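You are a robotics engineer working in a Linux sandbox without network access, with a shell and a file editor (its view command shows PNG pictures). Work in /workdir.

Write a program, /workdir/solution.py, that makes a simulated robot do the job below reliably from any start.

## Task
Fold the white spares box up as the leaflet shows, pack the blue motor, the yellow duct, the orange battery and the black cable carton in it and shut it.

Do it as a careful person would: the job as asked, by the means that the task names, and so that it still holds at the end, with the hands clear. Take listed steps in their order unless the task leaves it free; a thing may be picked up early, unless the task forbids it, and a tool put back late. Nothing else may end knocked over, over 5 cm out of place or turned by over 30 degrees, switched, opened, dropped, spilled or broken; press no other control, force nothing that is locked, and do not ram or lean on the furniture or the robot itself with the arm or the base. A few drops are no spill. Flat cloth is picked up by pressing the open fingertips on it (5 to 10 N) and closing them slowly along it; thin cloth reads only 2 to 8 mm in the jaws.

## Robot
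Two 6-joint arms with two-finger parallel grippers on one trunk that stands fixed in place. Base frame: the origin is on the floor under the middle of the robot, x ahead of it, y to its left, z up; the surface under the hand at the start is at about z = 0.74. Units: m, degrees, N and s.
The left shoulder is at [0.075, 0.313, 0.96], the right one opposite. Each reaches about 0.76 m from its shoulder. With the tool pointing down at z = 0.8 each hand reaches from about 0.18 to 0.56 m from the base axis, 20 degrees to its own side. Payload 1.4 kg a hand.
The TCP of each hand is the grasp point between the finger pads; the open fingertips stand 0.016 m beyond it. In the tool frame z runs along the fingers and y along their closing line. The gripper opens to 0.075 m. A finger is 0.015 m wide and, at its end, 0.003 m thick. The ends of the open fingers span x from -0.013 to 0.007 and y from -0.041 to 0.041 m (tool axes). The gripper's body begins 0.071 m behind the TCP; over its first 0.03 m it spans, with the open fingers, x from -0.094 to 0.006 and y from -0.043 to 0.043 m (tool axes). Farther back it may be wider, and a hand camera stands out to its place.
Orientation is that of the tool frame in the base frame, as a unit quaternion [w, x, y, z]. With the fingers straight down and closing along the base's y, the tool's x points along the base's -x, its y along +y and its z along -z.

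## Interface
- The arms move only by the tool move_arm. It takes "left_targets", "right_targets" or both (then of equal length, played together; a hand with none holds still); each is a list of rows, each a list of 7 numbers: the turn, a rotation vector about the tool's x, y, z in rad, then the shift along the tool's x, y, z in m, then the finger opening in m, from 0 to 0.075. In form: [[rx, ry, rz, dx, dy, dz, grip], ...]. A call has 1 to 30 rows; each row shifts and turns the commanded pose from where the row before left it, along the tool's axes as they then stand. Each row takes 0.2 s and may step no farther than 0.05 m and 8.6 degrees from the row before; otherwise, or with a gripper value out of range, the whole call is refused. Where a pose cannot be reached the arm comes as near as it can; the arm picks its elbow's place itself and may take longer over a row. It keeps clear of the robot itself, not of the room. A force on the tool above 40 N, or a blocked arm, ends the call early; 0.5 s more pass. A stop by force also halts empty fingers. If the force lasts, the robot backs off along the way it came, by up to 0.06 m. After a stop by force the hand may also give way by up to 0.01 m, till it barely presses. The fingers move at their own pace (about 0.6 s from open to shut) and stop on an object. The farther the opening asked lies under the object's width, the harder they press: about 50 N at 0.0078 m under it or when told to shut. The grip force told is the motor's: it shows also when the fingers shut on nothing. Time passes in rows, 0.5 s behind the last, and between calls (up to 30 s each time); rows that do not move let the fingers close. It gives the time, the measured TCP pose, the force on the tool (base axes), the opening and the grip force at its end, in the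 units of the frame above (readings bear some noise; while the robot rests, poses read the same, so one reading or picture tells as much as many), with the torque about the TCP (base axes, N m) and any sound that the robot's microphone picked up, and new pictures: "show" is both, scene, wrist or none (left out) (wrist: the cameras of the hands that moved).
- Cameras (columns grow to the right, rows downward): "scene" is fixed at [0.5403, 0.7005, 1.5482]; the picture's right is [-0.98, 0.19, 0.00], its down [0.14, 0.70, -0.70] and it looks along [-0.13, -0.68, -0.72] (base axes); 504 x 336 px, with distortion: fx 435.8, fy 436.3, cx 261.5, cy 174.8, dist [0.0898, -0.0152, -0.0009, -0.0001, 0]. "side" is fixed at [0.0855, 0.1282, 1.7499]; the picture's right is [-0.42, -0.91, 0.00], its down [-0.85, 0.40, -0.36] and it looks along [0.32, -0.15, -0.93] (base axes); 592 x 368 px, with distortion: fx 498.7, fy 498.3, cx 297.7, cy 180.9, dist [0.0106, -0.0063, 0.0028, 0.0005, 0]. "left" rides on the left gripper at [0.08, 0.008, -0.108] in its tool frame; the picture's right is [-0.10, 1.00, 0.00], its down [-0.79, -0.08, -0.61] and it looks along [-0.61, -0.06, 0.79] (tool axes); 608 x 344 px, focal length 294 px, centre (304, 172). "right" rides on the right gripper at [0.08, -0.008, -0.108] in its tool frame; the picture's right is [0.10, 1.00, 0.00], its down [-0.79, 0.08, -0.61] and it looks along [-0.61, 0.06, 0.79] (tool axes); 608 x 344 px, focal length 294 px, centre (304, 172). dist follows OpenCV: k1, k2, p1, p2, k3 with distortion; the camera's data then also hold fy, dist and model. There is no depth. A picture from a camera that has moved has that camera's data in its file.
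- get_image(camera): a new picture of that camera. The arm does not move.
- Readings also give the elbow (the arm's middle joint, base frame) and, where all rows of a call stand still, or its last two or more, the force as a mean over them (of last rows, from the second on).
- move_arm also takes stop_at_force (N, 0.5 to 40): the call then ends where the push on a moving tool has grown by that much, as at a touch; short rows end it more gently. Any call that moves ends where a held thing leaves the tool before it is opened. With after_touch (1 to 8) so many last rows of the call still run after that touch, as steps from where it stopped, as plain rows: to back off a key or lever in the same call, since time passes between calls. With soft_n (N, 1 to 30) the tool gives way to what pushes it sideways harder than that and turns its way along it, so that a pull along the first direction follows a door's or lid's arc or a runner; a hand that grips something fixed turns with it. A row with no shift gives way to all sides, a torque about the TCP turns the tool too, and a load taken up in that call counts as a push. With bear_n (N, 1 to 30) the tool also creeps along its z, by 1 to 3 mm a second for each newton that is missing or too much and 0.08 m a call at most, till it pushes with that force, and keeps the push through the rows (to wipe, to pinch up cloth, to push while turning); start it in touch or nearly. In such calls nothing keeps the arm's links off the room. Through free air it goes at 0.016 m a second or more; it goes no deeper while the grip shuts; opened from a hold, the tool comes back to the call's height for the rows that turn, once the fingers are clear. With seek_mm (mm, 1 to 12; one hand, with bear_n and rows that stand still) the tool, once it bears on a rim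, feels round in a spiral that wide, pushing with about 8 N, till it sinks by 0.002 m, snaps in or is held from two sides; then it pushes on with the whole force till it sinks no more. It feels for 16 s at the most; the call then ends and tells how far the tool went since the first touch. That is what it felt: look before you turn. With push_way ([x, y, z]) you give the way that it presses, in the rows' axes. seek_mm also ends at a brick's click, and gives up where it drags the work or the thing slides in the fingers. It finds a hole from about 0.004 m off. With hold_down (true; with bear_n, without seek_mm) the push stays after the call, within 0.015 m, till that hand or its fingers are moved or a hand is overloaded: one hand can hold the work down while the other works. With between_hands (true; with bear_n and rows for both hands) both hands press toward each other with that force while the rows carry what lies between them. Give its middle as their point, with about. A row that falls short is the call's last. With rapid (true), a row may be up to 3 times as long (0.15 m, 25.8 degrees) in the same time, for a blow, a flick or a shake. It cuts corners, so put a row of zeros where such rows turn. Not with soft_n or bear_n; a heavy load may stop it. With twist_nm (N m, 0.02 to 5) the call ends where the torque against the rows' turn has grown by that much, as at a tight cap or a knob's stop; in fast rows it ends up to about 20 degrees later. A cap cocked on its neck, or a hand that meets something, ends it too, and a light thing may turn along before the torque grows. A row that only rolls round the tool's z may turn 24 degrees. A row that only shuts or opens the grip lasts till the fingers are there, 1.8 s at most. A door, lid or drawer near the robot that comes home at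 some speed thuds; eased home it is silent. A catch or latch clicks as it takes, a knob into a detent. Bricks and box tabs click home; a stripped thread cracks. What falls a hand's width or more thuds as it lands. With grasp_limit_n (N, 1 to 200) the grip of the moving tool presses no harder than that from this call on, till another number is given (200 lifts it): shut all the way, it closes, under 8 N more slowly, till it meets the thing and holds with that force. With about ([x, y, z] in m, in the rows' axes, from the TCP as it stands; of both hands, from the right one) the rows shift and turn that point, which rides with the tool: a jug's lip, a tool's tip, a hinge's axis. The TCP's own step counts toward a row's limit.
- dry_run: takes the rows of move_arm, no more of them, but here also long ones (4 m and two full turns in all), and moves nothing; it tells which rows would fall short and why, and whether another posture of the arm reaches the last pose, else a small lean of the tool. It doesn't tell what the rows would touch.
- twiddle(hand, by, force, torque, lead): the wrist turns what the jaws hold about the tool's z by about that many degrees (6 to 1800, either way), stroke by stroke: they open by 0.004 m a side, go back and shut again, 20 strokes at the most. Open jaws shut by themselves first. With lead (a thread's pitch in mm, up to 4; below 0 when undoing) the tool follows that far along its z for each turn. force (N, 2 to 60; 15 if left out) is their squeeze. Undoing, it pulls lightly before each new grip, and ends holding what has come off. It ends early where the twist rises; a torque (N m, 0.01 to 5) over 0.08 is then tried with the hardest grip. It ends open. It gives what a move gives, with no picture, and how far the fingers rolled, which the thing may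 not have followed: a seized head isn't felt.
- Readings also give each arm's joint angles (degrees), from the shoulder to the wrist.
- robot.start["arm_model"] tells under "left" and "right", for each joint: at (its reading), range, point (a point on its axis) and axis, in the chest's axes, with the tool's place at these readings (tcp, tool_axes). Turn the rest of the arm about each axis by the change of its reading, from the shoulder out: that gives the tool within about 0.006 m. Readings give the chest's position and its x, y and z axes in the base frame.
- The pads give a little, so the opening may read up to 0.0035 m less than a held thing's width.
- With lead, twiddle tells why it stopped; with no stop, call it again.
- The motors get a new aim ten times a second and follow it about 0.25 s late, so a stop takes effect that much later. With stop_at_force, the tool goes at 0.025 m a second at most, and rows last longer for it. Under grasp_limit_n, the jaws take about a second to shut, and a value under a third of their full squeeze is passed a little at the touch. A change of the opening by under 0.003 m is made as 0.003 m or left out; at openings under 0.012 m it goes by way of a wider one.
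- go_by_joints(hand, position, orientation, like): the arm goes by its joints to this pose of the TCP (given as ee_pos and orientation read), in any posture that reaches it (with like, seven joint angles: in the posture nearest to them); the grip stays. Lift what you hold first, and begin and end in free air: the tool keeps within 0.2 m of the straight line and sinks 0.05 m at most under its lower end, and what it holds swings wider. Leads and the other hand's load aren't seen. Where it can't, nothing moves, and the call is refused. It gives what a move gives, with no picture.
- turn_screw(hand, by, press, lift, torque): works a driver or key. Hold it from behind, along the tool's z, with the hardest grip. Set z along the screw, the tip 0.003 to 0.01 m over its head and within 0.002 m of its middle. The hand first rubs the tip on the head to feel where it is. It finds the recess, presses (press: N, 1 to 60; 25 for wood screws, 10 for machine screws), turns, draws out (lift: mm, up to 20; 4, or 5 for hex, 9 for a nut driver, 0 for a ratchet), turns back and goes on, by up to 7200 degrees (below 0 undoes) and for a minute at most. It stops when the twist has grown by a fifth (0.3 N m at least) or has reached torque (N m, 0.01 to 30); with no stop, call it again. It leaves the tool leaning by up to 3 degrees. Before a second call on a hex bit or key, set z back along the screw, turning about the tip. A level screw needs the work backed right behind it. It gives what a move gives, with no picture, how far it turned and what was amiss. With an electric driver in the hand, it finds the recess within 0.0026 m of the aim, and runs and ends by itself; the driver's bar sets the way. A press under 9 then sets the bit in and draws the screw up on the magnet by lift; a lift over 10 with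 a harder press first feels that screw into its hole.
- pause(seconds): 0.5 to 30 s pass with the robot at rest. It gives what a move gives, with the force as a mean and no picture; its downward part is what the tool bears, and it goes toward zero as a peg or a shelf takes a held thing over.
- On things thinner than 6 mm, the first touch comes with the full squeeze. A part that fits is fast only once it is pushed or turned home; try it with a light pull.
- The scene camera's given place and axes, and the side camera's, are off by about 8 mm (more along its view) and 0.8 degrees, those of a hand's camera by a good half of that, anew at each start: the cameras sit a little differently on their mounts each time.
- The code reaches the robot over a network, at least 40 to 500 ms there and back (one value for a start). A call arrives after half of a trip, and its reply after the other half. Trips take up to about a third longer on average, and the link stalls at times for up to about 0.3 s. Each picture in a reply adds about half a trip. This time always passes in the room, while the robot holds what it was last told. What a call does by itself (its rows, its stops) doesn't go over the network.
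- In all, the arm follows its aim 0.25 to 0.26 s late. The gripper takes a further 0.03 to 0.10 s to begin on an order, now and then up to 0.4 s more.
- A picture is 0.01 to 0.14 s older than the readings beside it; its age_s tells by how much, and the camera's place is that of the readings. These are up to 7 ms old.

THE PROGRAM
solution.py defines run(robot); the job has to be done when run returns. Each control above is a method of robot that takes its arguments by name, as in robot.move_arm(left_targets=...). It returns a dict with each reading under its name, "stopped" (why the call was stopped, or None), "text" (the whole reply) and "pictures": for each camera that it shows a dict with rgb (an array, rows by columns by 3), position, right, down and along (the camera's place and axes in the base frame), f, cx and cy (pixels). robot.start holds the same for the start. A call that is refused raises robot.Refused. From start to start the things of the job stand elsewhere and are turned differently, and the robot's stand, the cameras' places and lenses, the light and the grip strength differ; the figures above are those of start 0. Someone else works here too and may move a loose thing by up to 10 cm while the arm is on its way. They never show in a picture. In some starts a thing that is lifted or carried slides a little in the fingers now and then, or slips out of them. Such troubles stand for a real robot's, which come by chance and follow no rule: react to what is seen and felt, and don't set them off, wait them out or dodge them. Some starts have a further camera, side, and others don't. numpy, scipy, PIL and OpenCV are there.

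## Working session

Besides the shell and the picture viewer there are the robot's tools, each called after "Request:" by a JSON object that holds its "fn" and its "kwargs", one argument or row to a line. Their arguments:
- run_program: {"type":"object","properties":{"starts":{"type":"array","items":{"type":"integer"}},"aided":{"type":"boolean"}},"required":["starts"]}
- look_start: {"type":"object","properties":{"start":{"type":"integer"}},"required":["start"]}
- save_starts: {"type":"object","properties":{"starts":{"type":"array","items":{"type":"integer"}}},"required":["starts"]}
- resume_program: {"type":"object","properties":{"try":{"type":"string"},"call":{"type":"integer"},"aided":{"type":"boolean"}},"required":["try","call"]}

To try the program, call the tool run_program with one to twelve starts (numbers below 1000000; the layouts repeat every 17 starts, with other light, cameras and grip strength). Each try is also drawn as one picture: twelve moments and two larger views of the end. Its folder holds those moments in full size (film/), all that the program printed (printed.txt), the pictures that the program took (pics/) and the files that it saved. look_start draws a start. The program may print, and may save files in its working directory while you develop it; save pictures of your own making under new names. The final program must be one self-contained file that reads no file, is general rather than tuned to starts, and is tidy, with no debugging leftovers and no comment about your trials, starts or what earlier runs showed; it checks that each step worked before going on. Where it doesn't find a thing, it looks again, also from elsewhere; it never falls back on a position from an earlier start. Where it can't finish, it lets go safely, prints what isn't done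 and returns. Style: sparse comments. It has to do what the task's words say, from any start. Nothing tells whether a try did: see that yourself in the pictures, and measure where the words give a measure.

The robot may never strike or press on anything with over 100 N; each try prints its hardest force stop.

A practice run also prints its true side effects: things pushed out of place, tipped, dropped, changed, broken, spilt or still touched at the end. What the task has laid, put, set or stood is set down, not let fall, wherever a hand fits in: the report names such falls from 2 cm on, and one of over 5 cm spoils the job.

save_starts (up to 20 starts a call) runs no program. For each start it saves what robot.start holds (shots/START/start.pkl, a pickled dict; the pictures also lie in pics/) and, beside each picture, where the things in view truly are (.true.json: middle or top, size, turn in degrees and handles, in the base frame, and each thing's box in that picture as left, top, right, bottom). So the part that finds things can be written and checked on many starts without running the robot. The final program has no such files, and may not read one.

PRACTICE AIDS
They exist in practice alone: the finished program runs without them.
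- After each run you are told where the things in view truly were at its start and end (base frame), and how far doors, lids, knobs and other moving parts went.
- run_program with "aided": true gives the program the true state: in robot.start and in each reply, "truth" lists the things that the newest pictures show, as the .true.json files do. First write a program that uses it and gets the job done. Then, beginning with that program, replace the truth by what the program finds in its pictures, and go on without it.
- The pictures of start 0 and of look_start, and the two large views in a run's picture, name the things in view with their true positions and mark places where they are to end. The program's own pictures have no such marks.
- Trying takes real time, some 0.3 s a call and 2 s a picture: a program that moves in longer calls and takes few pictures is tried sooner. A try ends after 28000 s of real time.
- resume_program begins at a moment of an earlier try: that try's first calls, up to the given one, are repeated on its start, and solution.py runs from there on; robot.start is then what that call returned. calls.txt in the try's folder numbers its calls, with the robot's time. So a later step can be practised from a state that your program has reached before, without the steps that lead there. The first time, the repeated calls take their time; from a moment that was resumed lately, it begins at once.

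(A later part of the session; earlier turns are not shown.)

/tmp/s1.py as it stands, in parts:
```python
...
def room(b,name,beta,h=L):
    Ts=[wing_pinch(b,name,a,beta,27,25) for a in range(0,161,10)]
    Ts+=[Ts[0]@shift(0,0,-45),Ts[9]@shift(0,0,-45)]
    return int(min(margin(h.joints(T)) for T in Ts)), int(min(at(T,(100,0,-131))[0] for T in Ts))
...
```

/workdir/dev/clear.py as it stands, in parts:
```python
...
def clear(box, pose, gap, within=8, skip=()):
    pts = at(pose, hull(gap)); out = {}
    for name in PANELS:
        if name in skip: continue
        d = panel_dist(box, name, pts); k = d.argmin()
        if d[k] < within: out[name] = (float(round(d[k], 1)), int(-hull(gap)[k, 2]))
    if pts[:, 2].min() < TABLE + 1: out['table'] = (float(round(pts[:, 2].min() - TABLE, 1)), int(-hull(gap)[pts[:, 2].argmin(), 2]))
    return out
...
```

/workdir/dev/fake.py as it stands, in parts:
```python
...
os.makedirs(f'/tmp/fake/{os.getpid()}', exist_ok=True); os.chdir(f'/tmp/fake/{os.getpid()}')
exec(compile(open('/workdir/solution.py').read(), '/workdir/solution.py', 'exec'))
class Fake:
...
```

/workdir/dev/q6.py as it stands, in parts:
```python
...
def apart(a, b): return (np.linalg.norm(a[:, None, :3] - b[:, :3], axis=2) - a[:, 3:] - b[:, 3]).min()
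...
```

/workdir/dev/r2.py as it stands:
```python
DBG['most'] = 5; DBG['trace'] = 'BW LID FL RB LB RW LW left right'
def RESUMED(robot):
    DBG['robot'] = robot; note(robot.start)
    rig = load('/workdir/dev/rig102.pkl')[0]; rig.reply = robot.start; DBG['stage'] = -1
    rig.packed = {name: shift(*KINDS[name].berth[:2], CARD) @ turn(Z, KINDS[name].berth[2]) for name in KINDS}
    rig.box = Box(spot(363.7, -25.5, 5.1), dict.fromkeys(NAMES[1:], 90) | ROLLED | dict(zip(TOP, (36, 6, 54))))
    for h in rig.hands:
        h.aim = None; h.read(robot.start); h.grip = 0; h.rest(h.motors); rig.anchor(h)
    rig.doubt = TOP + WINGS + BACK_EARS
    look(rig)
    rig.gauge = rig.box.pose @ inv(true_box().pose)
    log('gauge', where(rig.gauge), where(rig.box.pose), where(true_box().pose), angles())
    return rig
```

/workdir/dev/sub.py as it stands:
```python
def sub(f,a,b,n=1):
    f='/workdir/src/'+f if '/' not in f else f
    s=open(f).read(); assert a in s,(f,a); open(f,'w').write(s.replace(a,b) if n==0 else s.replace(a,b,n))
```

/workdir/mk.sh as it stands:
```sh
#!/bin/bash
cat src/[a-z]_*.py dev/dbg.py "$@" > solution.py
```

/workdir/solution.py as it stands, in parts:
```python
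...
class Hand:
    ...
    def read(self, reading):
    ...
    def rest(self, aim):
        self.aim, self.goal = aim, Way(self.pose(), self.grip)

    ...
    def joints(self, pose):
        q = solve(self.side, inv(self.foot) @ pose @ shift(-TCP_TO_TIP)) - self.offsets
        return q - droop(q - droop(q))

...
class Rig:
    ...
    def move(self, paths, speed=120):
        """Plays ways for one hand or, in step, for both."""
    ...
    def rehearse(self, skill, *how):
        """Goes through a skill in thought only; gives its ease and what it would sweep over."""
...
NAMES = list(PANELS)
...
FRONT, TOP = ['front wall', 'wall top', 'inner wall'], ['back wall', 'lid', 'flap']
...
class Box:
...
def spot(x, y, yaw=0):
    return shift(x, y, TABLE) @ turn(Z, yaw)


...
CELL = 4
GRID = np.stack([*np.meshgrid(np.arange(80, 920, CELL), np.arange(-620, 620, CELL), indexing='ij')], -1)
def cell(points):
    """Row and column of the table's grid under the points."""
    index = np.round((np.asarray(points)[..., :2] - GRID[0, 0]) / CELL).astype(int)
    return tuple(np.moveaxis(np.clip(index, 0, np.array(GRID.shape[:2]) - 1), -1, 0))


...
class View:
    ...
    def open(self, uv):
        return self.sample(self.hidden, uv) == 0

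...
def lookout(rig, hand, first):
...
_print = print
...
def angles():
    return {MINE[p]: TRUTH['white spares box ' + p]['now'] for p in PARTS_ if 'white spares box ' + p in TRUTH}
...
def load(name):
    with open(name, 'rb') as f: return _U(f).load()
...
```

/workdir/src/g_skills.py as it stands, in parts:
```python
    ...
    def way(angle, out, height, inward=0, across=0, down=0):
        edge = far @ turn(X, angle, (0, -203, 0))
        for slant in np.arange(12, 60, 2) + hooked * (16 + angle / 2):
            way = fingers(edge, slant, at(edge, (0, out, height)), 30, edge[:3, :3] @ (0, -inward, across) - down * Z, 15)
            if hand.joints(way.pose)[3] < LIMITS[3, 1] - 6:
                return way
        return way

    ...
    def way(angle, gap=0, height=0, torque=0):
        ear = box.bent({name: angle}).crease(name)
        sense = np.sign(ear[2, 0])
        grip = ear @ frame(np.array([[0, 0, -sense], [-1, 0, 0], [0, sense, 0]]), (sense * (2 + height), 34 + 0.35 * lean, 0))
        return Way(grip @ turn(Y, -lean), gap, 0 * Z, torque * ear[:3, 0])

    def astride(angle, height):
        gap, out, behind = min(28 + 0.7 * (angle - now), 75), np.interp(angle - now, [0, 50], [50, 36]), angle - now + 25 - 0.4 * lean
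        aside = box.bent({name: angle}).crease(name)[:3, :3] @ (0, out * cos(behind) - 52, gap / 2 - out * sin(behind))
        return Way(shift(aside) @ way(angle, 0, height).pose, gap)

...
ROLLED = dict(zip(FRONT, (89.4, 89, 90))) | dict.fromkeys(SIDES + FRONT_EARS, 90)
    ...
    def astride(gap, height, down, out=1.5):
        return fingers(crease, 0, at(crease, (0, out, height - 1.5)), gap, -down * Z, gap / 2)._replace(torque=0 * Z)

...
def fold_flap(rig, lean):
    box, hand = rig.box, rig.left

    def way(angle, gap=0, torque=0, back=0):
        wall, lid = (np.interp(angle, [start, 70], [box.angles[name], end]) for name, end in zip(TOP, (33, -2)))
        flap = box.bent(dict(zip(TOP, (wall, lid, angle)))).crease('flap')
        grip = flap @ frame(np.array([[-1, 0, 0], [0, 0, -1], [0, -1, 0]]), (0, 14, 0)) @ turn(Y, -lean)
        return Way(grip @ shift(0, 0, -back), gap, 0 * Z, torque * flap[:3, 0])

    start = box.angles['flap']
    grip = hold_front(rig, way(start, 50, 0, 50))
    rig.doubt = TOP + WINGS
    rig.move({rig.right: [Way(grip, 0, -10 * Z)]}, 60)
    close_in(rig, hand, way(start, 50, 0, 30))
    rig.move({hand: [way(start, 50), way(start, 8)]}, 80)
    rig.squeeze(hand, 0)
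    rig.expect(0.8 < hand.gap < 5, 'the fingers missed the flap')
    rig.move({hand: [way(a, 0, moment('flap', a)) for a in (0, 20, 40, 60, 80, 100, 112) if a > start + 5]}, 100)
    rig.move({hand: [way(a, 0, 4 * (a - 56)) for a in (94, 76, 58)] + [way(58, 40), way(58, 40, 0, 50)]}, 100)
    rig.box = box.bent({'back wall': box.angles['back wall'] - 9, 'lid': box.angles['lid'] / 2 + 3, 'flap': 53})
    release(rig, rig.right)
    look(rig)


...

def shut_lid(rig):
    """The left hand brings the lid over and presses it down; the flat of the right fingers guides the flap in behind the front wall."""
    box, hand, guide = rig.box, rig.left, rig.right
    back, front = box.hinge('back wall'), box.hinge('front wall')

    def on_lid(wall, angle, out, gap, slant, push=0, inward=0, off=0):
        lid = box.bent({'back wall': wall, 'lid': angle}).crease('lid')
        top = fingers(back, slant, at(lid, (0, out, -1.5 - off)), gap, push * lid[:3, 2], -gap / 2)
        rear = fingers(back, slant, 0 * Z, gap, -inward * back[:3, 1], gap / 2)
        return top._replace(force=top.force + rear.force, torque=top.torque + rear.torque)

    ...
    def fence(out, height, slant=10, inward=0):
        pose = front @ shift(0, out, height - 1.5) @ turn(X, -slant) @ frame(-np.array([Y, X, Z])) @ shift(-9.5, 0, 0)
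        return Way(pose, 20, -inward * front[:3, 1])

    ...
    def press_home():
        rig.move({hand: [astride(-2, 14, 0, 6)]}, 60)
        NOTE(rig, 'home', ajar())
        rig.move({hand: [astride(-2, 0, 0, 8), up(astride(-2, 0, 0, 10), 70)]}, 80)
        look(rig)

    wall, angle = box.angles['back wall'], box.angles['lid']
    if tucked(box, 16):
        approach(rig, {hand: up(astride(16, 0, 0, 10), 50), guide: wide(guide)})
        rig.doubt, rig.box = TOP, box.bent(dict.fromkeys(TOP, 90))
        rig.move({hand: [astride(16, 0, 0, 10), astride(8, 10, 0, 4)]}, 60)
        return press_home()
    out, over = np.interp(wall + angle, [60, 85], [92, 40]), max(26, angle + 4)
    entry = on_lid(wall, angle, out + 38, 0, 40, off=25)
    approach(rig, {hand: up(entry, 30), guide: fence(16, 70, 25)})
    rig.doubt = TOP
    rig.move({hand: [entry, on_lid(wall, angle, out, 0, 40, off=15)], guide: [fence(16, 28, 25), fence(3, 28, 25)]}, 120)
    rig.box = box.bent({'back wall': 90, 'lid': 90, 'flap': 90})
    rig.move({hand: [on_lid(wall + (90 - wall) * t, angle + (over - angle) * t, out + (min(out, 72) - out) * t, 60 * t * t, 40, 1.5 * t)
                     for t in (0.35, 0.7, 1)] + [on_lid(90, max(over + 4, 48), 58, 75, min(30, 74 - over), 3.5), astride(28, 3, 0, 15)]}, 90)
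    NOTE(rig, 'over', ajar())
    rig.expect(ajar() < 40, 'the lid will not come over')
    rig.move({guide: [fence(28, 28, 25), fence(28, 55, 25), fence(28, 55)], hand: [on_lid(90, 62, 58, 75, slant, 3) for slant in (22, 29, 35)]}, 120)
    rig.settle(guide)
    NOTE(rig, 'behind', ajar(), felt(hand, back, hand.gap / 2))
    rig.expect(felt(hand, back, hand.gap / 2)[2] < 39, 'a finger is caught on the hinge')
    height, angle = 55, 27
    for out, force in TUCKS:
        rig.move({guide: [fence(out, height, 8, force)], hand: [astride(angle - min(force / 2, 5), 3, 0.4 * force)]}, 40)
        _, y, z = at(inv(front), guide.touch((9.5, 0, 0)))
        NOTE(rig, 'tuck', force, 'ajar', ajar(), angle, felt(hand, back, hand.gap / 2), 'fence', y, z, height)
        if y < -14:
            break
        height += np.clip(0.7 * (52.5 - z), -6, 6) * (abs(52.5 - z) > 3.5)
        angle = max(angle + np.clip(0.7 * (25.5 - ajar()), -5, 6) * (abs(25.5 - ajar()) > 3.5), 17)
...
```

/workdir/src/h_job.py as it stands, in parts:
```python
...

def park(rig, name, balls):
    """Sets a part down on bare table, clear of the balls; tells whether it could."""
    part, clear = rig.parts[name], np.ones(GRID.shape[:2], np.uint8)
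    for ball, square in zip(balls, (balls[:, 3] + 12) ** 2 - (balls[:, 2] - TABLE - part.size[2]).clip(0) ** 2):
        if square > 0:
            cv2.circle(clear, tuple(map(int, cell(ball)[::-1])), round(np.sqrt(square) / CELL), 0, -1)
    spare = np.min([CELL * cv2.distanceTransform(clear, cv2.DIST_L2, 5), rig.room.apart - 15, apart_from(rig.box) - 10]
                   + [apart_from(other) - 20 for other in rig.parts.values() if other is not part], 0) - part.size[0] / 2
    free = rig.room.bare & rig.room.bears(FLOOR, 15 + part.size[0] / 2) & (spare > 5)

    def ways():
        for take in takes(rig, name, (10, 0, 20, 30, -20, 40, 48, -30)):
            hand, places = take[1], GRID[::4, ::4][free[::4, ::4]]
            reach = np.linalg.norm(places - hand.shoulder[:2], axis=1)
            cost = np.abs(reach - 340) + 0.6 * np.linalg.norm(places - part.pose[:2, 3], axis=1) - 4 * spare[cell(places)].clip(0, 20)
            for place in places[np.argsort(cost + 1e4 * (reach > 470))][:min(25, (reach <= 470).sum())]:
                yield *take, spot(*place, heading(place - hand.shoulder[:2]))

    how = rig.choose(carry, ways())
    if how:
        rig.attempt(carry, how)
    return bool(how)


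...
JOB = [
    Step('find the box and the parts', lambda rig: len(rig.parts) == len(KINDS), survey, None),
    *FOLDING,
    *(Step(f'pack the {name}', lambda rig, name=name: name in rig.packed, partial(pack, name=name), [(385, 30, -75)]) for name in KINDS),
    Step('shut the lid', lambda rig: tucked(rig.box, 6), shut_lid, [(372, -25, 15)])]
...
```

```bash
cd /workdir; export OMP_NUM_THREADS=1 OPENBLAS_NUM_THREADS=1; python3 - <<'E'
exec(open('/workdir/dev/sub.py').read())
sub('g_skills.py', "for name, end in zip(TOP, (33, -2)))", "for name, end in zip(TOP, (33, least)))")
sub('g_skills.py', "    start = box.angles['flap']\n", "    start, least = box.angles['flap'], -2 if box.angles['lid'] < 25 else 22  # a lid that has been shut once is not pulled straight again\n    most = 110 - least\n")
sub('g_skills.py', "for a in (0, 20, 40, 60, 80, 100, 112) if a > start + 5]}, 100)", "for a in (*range(0, most - 9, 20), most) if a > start + 5]}, 100)")
sub('g_skills.py', "for a in (94, 76, 58)] + [way(58, 40)", "for a in np.linspace(most, 58, 4)[1:]] + [way(58, 40)")
sub('g_skills.py', """    out, over = np.interp(wall + angle, [60, 85], [92, 40]), max(26, angle + 4)
    entry = on_lid(wall, angle, out + 38, 0, 40, off=25)
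""", """    low = wall < 32 and angle > 18  # pushed higher up, such a lid would only bend till its wings met the ears
    out, over = 12 if low else np.interp(wall + angle, [60, 85], [92, 40]), max(26, angle + 4)
    entry = on_lid(wall, angle, 130 if low else out + 38, 0, 40, off=25)
""")
sub('g_skills.py', "on_lid(wall, angle, out, 0, 40, off=15)]", "on_lid(wall, angle, out, 0, 40 + 10 * low, off=15 - 5 * low)]")
sub('g_skills.py', """    rig.move({hand: [on_lid(wall + (90 - wall) * t, angle + (over - angle) * t, out + (min(out, 72) - out) * t, 60 * t * t, 40, 1.5 * t)
                     for t in (0.35, 0.7, 1)] + [on_lid(90, max(over + 4, 48), 58, 75, min(30, 74 - over), 3.5), astride(28, 3, 0, 15)]}, 90)
""", """    rise = [on_lid(wall + (90 - wall) * t, angle + (over - angle) * t, out + (np.clip(out, 40, 72) - out) * t ** (1 + low), 60 * t * t, 40, 1.5 * t)
            for t in (0.35, 0.7, 1)]
    rig.move({hand: rise + [on_lid(90, max(over + 4, 48), 58, 75, min(30, 74 - over), 3.5), astride(28, 3, 0, 15)]}, 90)
""")
sub('h_job.py', """    spare = np.min([CELL * cv2.distanceTransform(clear, cv2.DIST_L2, 5), rig.room.apart - 15,""", """    outlook = rig.room.apart[cell(np.linspace((330, 0), GRID, 40))].min(0)  # what lies behind other things is badly seen
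    spare = np.min([CELL * cv2.distanceTransform(clear, cv2.DIST_L2, 5), outlook - 15,""") if False else None
sub('e_room.py' if 'def park' in open('/workdir/src/e_room.py').read() else 'h_job.py', """    spare = np.min([CELL * cv2.distanceTransform(clear, cv2.DIST_L2, 5), rig.room.apart - 15,""", """    outlook = rig.room.apart[cell(np.linspace((330, 0), GRID, 40))].min(0)  # what lies behind other things is badly seen
    spare = np.min([CELL * cv2.distanceTransform(clear, cv2.DIST_L2, 5), outlook - 15,""")
E
cat > dev/r3.py <<'E'
DBG['most'] = 9; DBG['trace'] = 'BW LID FL RB RW left right'
_s = open('/workdir/solution.py').read(); _a = _s.index('def shut_lid'); _b = _s.index('    height, angle = 55, 27', _a)
exec(_s[_a:_b].replace('def shut_lid', 'def bad_shut') + '''    rig.move({guide: [fence(75, 55)]}, 120)
    rig.move({hand: [astride(12, 15), astride(2, 14, 0, 4)]}, 60)
    press_home()
''')
def _shut(rig):
    if not rig.rehearsing and DBG.pop('sabotage', 0): return bad_shut(rig)
    shut_lid(rig)
DBG['sabotage'] = 1
JOB[-1] = JOB[-1]._replace(skill=_shut)
_ff = fold_flap
def fold_flap(rig, lean):
    DBG['split'] = 0 if rig.rehearsing else 4
    try: _ff(rig, lean)
    finally: DBG['split'] = 0
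_look = look
def look(rig):
    DBG['split'] = 0; _look(rig)
E
./mk.sh dev/r2.py dev/r3.py; cat > dev/h17.py <<'E'
exec(open('/workdir/solution.py').read())
def log(*a): pass
rig=load('/workdir/dev/rig102.pkl')[0]
for h in rig.hands: h.q=h.aim=h.motors=h.joints(lookout(rig,h,0).pose); h.rest(h.q)
base=dict.fromkeys(NAMES[1:], 90) | ROLLED
for top in ((45,11,0),(52,52,-11),(45,30,0)):
    rig.box=Box(spot(380,0,-15), base|dict(zip(TOP,top)))
    _print('flap',top,[(round(rig.rehearse(_ff,l)[0],2)) for l in (35,25,45)],WHY[-1:]); WHY.clear()
for top in ((36,6,54),(24,29,104),(20,48,100),(30,20,55),(42,31,60)):
    for p in ((364,-25,5),(372,-25,15)):
        rig.box=Box(spot(*p), base|dict(zip(TOP,top)))
        _print('shut',top,p,round(rig.rehearse(shut_lid)[0],2),WHY[-1:]); WHY.clear()
E
python3 dev/h17.py; rm -f log.txt
```

```text
flap (45, 11, 0) [np.float64(0.29), 0, 1] ['an arm would come too near something']
flap (52, 52, -11) [0, 0, np.float64(0.33)] ['an arm would come too near something']
flap (45, 30, 0) [0, 0, np.float64(0.33)] ['an arm would come too near something']
shut (36, 6, 54) (364, -25, 5) 0.58 []
shut (36, 6, 54) (372, -25, 15) 0.31 []
shut (24, 29, 104) (364, -25, 5) 0.29 []
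shut (24, 29, 104) (372, -25, 15) 0.29 []
shut (20, 48, 100) (364, -25, 5) 0.58 []
shut (20, 48, 100) (372, -25, 15) 0.31 []
shut (30, 20, 55) (364, -25, 5) 0.28 []
shut (30, 20, 55) (372, -25, 15) 0.28 []
shut (42, 31, 60) (364, -25, 5) 0.58 []
shut (42, 31, 60) (372, -25, 15) 0.31 []
```

Request:
{"fn": "resume_program", "kwargs": {
  "try": "083_start102",
  "call": 720,
  "aided": true
}}

```text
start 102: the program ran to its end; ended at 1145 s after 53 calls; force stops 0; side effects: none; picture: runs/085_start102/film.png
truly, at the start (base frame, m): white spares box middle [0.442, 0.069, 0.741], turned 101.0 degrees; blue motor middle [0.34, 0.307, 0.754], turned -18.0 degrees; white spares box inside top [0.44, 0.069, 0.743], turned 101.0 degrees; yellow duct middle [0.546, 0.265, 0.753], turned 122.0 degrees; orange battery middle [0.26, -0.199, 0.75], turned -120.0 degrees; black cable carton middle [0.348, -0.211, 0.749], turned -78.0 degrees; white spares box left lid wing middle [0.309, -0.071, 0.741], turned to 0.0 degrees (shut 90.0, open 0.0); white spares box left back ear middle [0.387, -0.065, 0.741], turned to 0.0 degrees (shut 90.0, open 0.0); white spares box lid middle [0.29, 0.04, 0.741], turned to -0.0 degrees (shut 90.0, open 0.0); white spares box left side middle [0.465, -0.051, 0.741], turned to 0.0 degrees (shut 90.0, open 0.0); white spares box back wall middle [0.363, 0.054, 0.741], turned to -0.0 degrees (shut 90.0, open 0.0); white spares box lid flap middle [0.221, 0.026, 0.741], turned to 0.0 degrees (shut 90.0, open 0.0); white spares box right lid wing middle [0.266, 0.149, 0.741], turned to 0.0 degrees (shut 90.0, open 0.0); white spares box right back ear middle [0.341, 0.174, 0.741], turned to 0.0 degrees (shut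 90.0, open 0.0); white spares box right side middle [0.418, 0.189, 0.741], turned to 0.0 degrees (shut 90.0, open 0.0); white spares box left front ear middle [0.545, -0.035, 0.741], turned to -0.0 degrees (shut 90.0, open 0.0)
truly, at the end (base frame, m): white spares box inside top [0.373, -0.059, 0.743], turned 4.0 degrees; spinner nut middle [0.315, 0.505, 0.749], turned -90.0 degrees; guard ring nut middle [0.31, 0.585, 0.746], turned -90.0 degrees; front guard middle [0.465, 0.545, 0.767], turned -90.0 degrees; white spares box wall top middle [0.377, -0.117, 0.783], turned to 86.7 degrees (shut 90.0, open 0.0); white spares box front wall middle [0.377, -0.12, 0.762], turned to 89.3 degrees (shut 90.0, open 0.0); white spares box inner wall middle [0.377, -0.113, 0.763], turned to 92.3 degrees (shut 90.0, open 0.0)
truly, parts that move: white spares box left lid wing turns from 90 (shut) to 0 (open) degrees: 0 at the start, 0 to 90.8 on the way, 89.1 at the end; white spares box left back ear turns from 90 (shut) to 0 (open) degrees: 0 at the start, 0 to 90.6 on the way, 89.4 at the end; white spares box lid turns from 90 (shut) to 0 (open) degrees: -0 at the start, -0 to 96.3 on the way, 96.1 at the end; white spares box left side turns from 90 (shut) to 0 (open) degrees: 0 at the start, 0 to 91.6 on the way, 91.6 at the end; white spares box back wall turns from 90 (shut) to 0 (open) degrees: -0 at the start, -0 to 90.7 on the way, 87.1 at the end; white spares box lid flap turns from 90 (shut) to 0 (open) degrees: 0 at the start, 0 to 119.1 on the way, 83.3 at the end; white spares box right lid wing turns from 90 (shut) to 0 (open) degrees: 0 at the start, 0 to 90.4 on the way, 89.1 at the end; white spares box right back ear turns from 90 (shut) to 0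 (open) degrees: 0 at the start, 0 to 90.2 on the way, 88.6 at the end
The box is folded, packed and shut.
```

```bash
cd /workdir; cat runs/085_start102/log.txt | cut -c1-170 | awk 'NR>6' | sed 's/ 741\]/]/' | head -150
```

```text
== 1047.7 stage 14 shut the lid | cpu 3
  1047.7 shut the lid 0.56
      1057.9 [371, -28,] 5.0 0 LID=4.2 RW=90.4 FL=54.9 [0.5 1.  2. ] [ 0.3  1.8 -1.3]
      1061.2 [371, -28,] 5.0 0 BW=37.6 LID=4.2 RW=90.4 FL=54.9 [ 0.2 -2.1 -2.8] [ 0.5  2.1 -2.3]
      1064.6 [372, -29,] 5.0 0 RB=90.1 BW=90.6 LID=63.4 RW=90.4 FL=54.8 [-0.1 -0.4 -4. ] [-0.   1.8 -1. ]
  1064.6 over 26.3
      1066.6 [372, -30,] 5.0 0 RB=90.0 BW=90.6 LID=61.9 RW=90.4 FL=54.8 [ 0.4  0.1 -1.2] [-0.1 -0.9  1.1]
  1066.6 behind 26.9 [-1.7  7.4 26.9]
      1067.7 [372, -30,] 5.0 0 RB=90.0 BW=90.6 LID=62.0 RW=90.4 FL=54.8 [ 0.4  0.  -1.4] [-0.1 -0.9  0.9]
      1070.2 [371, -29,] 6.0 0 RB=90.2 BW=90.7 LID=85.8 FL=24.5 [  0.2  -1.9 -20.9] [-0.3 -1.   1.2]
      1071.2 [371, -29,] 6.0 0 RB=90.2 BW=90.6 LID=86.1 RW=90.4 FL=21.7 [  0.2  -0.7 -21.7] [-0.3 -1.   1.2]
  1071.2 home 2.5
      1073.6 [375, -54,] 5.0 0 RB=88.6 BW=68.4 LID=56.6 RW=90.4 FL=41.0 [0.3 0.5 2.2] [-0.3 -0.9  1.1]
      1078.3 [375, -54,] 5.0 0 BW=51.7 LID=47.3 RW=90.4 FL=41.0 [ 0.2 -0.5  0. ] [-0.5  0.2  0.4]
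      1079.5 [375, -54,] 5.0 0 BW=51.7 LID=47.3 RW=90.4 FL=41.0 [ 0.1 -0.4  0.4] [-0.4  0.3  0.2]
  1079.5 look [366.9 -52.6   4.5] share 0.62 off [-0.4 -0.5 -0.8] LF 90/nan? RF 90/nan? LB 87/90 BW 51/52 LID 49/47 FL 36/41
  1079.5 shut the lid 0.50
      1101.4 [375, -54,] 5.0 0 BW=51.7 LID=47.3 RW=90.4 FL=41.0 [ 0.  -1.8 -0.4] [ 0.1  0.9 -0. ]
      1104.6 [375, -54,] 5.0 0 BW=51.7 LID=47.3 RW=90.4 FL=41.0 [ 0.2 -2.7 -2.1] [ 0.3  2.  -1.8]
      1107.9 [375, -54,] 5.0 0 BW=86.5 LID=72.2 RW=89.4 FL=41.1 [-0.3 -1.  -3. ] [ 0.3  1.9 -1.7]
  1107.9 over 24.0
      1110.0 [375, -54,] 5.0 0 BW=85.2 LID=74.0 RW=89.4 FL=41.1 [-0.1  0.9  0.4] [-0.2 -1.   1.6]
  1110.0 behind 22.7 [-0.9 10.4 21.8]
      1111.4 [375, -54,] 5.0 0 BW=85.4 LID=74.1 RW=89.4 FL=41.2 [-0.2 -1.7 -3.3] [-0.2 -0.5  0.6]
  1111.4 tuck 0 ajar 24.0 27 [-1.7  7.3 28.6] fence 20.7 53.6 55
      1112.4 [375, -54,] 5.0 0 BW=85.4 LID=74.1 RW=89.4 FL=41.2 [-0.1 -2.  -3.6] [-0.  -0.  -0.7]
  1112.4 tuck 0 ajar 24.2 27.0 [-1.8  7.5 28.8] fence 17.6 53.4 55.0
      1113.5 [375, -54,] 5.0 0 BW=85.4 LID=74.1 RW=89.4 FL=41.2 [-0.1 -2.  -3.5] [ 0.2  0.7 -2.1]
  1113.5 tuck 0 ajar 24.2 27.0 [-1.8  7.3 28.8] fence 13.7 54.8 55.0
      1114.5 [375, -55,] 5.0 0 BW=85.6 LID=73.1 RW=89.4 FL=47.2 [ 0.2 -2.9 -3.5] [ 0.1  1.7 -1.9]
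  1114.5 tuck 1 ajar 24.3 27.0 [-1.6  5.9 29.8] fence 10.4 52.9 55.0
      1115.5 [375, -55,] 5.0 0 BW=85.5 LID=73.0 RW=89.4 FL=52.3 [ 0.3 -3.6 -4. ] [-0.2  3.1 -1.8]
  1115.5 tuck 2 ajar 24.4 27.0 [-1.8  6.  29.7] fence 9.2 50.4 55.0
      1116.8 [374, -57,] 4.0 0 BW=90.3 LID=62.9 RW=89.4 FL=93.2 [ 1.1 -6.4 -6.9] [-1.   5.3  1. ]
  1116.8 tuck 5 ajar 28.1 27.0 [-2.7  3.1 33.5] fence -4.6 45.8 55.0
      1118.0 [375, -64,] 4.0 0 BW=89.1 LID=59.5 RW=89.4 FL=119.1 [ 1.3 -7.  -7.7] [-1.7  4.3  6.3]
  1118.0 tuck 7 ajar 29.0 27.0 [-2.9  0.2 34.4] fence -14.6 50.4 59.7
      1119.6 [375, -65,] 4.0 0 BW=84.6 LID=77.3 RW=89.3 FL=116.6 [  0.8  -5.9 -20.7] [-1.   4.2  3.1]
      1121.8 [373, -61,] 4.0 0 BW=87.8 LID=95.7 RW=89.1 FL=84.9 [ -0.3  -1.4 -14.1] [-0.3 -2.3  3.6]
  1121.8 in -4.4
      1123.6 [373, -61,] 4.0 0 BW=87.2 LID=96.3 RW=89.1 FL=83.8 [ -0.2   0.2 -16.7] [-0.  -1.7  2.7]
      1124.6 [373, -61,] 4.0 0 BW=87.2 LID=96.3 RW=89.1 FL=83.7 [ -0.    0.5 -18.7] [-0.1 -1.7  3. ]
  1124.6 home -4.3
      1126.9 [373, -61,] 4.0 0 BW=87.1 LID=96.1 RW=89.1 FL=83.3 [0.3 0.6 1.6] [-0.  -1.6  2.7]
      1131.6 [373, -61,] 4.0 0 BW=87.1 LID=96.1 FL=83.3 [ 0.3 -0.4 -0.4] [-0.2  0.2  0.1]
      1132.9 [373, -61,] 4.0 0 BW=87.1 LID=96.1 FL=83.3 [ 0.3 -0.4 -0.3] [-0.2  0.2  0.1]
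  1132.9 look [366.  -59.1   3.8] share 0.72 off [ 0.7 -0.1 -0.5] LF 90/nan? RF 90/nan? LB 86/89 BW 83/87 LID 104/96 FL 53/83
      1144.5 [373, -61,] 4.0 0 [-0.6  0.1  2.5] [-0.5  0.2  2.7]
>> The box is folded, packed and shut.
```

```bash
cd /workdir; export OMP_NUM_THREADS=1 OPENBLAS_NUM_THREADS=1; cat src/[a-z]_*.py dev/dbg.py > /tmp/sol_plain.py; sed "s#open('/workdir/solution.py').read(), '/workdir/solution.py'#open('/tmp/sol_plain.py').read(), '/tmp/sol_plain.py'#" dev/fake.py > /tmp/fake2.py
(nohup python3 /tmp/fake2.py -v 7 10 2 4 14 0 1 3 5 > /tmp/fakeA.txt 2>&1 &) ; (nohup python3 /tmp/fake2.py -v 6 8 9 11 12 13 15 16 > /tmp/fakeB.txt 2>&1 &)
python3 - <<'E'
s=open('/workdir/dev/r3.py').read()
s=s.replace("""    rig.move({guide: [fence(75, 55)]}, 120)
    rig.move({hand: [astride(12, 15), astride(2, 14, 0, 4)]}, 60)
""","""    rig.move({guide: [fence(14, 52, 8, 1)], hand: [astride(27, 3)]}, 40)
    rig.move({guide: [fence(9, 52, 8, 2)], hand: [astride(22, 8)]}, 40)
    rig.move({guide: [fence(9, 56, 8, 2)], hand: [astride(10, 14)]}, 60)
    rig.move({guide: [fence(9, 60, 8, 3)], hand: [astride(0, 15)]}, 60)
    rig.move({guide: [fence(0, 70, 8, 4)], hand: [astride(0, 15)]}, 60)
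    rig.move({guide: [fence(50, 85, 14)], hand: [astride(2, 14, 0, 4)]}, 60)
""")
open('/workdir/dev/r3.py','w').write(s)
E
./mk.sh dev/r2.py dev/r3.py
```

```text
(no output)
```

Request:
{"fn": "resume_program", "kwargs": {
  "try": "083_start102",
  "call": 720,
  "aided": true
}}

```text
start 102: the program ran to its end; ended at 1297 s after 173 calls; force stops 0; side effects: none; picture: runs/086_start102/film.png
truly, at the start (base frame, m): white spares box middle [0.442, 0.069, 0.741], turned 101.0 degrees; blue motor middle [0.34, 0.307, 0.754], turned -18.0 degrees; white spares box inside top [0.44, 0.069, 0.743], turned 101.0 degrees; yellow duct middle [0.546, 0.265, 0.753], turned 122.0 degrees; orange battery middle [0.26, -0.199, 0.75], turned -120.0 degrees; black cable carton middle [0.348, -0.211, 0.749], turned -78.0 degrees; white spares box left lid wing middle [0.309, -0.071, 0.741], turned to 0.0 degrees (shut 90.0, open 0.0); white spares box left back ear middle [0.387, -0.065, 0.741], turned to 0.0 degrees (shut 90.0, open 0.0); white spares box lid middle [0.29, 0.04, 0.741], turned to -0.0 degrees (shut 90.0, open 0.0); white spares box left side middle [0.465, -0.051, 0.741], turned to 0.0 degrees (shut 90.0, open 0.0); white spares box back wall middle [0.363, 0.054, 0.741], turned to -0.0 degrees (shut 90.0, open 0.0); white spares box lid flap middle [0.221, 0.026, 0.741], turned to 0.0 degrees (shut 90.0, open 0.0); white spares box right lid wing middle [0.266, 0.149, 0.741], turned to 0.0 degrees (shut 90.0, open 0.0); white spares box right back ear middle [0.341, 0.174, 0.741], turned to 0.0 degrees (shut 90.0, open 0.0); white spares box right side middle [0.418, 0.189, 0.741], turned to 0.0 degrees (shut 90.0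, open 0.0); white spares box left front ear middle [0.545, -0.035, 0.741], turned to -0.0 degrees (shut 90.0, open 0.0)
truly, at the end (base frame, m): white spares box middle [0.392, -0.069, 0.741], turned 3.0 degrees; blue motor middle [0.33, -0.071, 0.757], turned -16.0 degrees; white spares box inside top [0.392, -0.068, 0.743], turned 3.0 degrees; yellow duct middle [0.457, -0.065, 0.756], turned 128.0 degrees; orange battery middle [0.374, -0.07, 0.753], turned -87.0 degrees; black cable carton middle [0.411, -0.065, 0.752], turned -88.0 degrees; white spares box wall top middle [0.395, -0.125, 0.783], turned to 85.0 degrees (shut 90.0, open 0.0); white spares box front wall middle [0.395, -0.128, 0.762], turned to 89.3 degrees (shut 90.0, open 0.0); white spares box lid middle [0.388, 0.001, 0.825], turned to 56.8 degrees (shut 90.0, open 0.0); white spares box inner wall middle [0.395, -0.121, 0.763], turned to 94.0 degrees (shut 90.0, open 0.0); white spares box lid flap middle [0.389, -0.025, 0.889], turned to 23.6 degrees (shut 90.0, open 0.0); white spares box left lid wing middle [0.291, -0.02, 0.823], turned to 88.5 degrees (shut 90.0, open 0.0); white spares box left side middle [0.291, -0.075, 0.762], turned to 91.4 degrees (shut 90.0, open 0.0); white spares box back wall middle [0.388, 0.003, 0.757], turned to 49.6 degrees (shut 90.0, open 0.0); white spares box left back ear middle [0.311, -0.018, 0.761], turned to 90.6 degrees (shut 90.0, open 0.0); white spares box right lid wing middle [0.486, -0.008, 0.823], turned to 88.7 degrees (shut 90.0, open 0.0)
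truly, parts that move: white spares box left lid wing turns from 90 (shut) to 0 (open) degrees: 0 at the start, 0 to 90.8 on the way, 88.5 at the end; white spares box left back ear turns from 90 (shut) to 0 (open) degrees: 0 at the start, 0 to 94.3 on the way, 90.6 at the end; white spares box lid turns from 90 (shut) to 0 (open) degrees: -0 at the start, -0 to 97.2 on the way, 56.8 at the end; white spares box left side turns from 90 (shut) to 0 (open) degrees: 0 at the start, 0 to 91.6 on the way, 91.4 at the end; white spares box back wall turns from 90 (shut) to 0 (open) degrees: -0 at the start, -0 to 90.6 on the way, 49.6 at the end; white spares box lid flap turns from 90 (shut) to 0 (open) degrees: 0 at the start, -78.8 to 82.4 on the way, 23.6 at the end; white spares box right lid wing turns from 90 (shut) to 0 (open) degrees: 0 at the start, 0 to 90.4 on the way, 88.7 at the end; white spares box right back ear turns from 90 (shut) to 0 (open) degrees: 0 at the start, 0 to 92.9 on the way, 87.9 at the end
Trying to shut the lid: the lid will not come over.
Trying to shut the lid: there is no room to fold the flap.
Trying to shut the lid: the lid will not come over.
Trying to shut the lid: there is no room to fold the flap.
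Trying to shut the lid: there is no room to fold the flap.
debug stop
```

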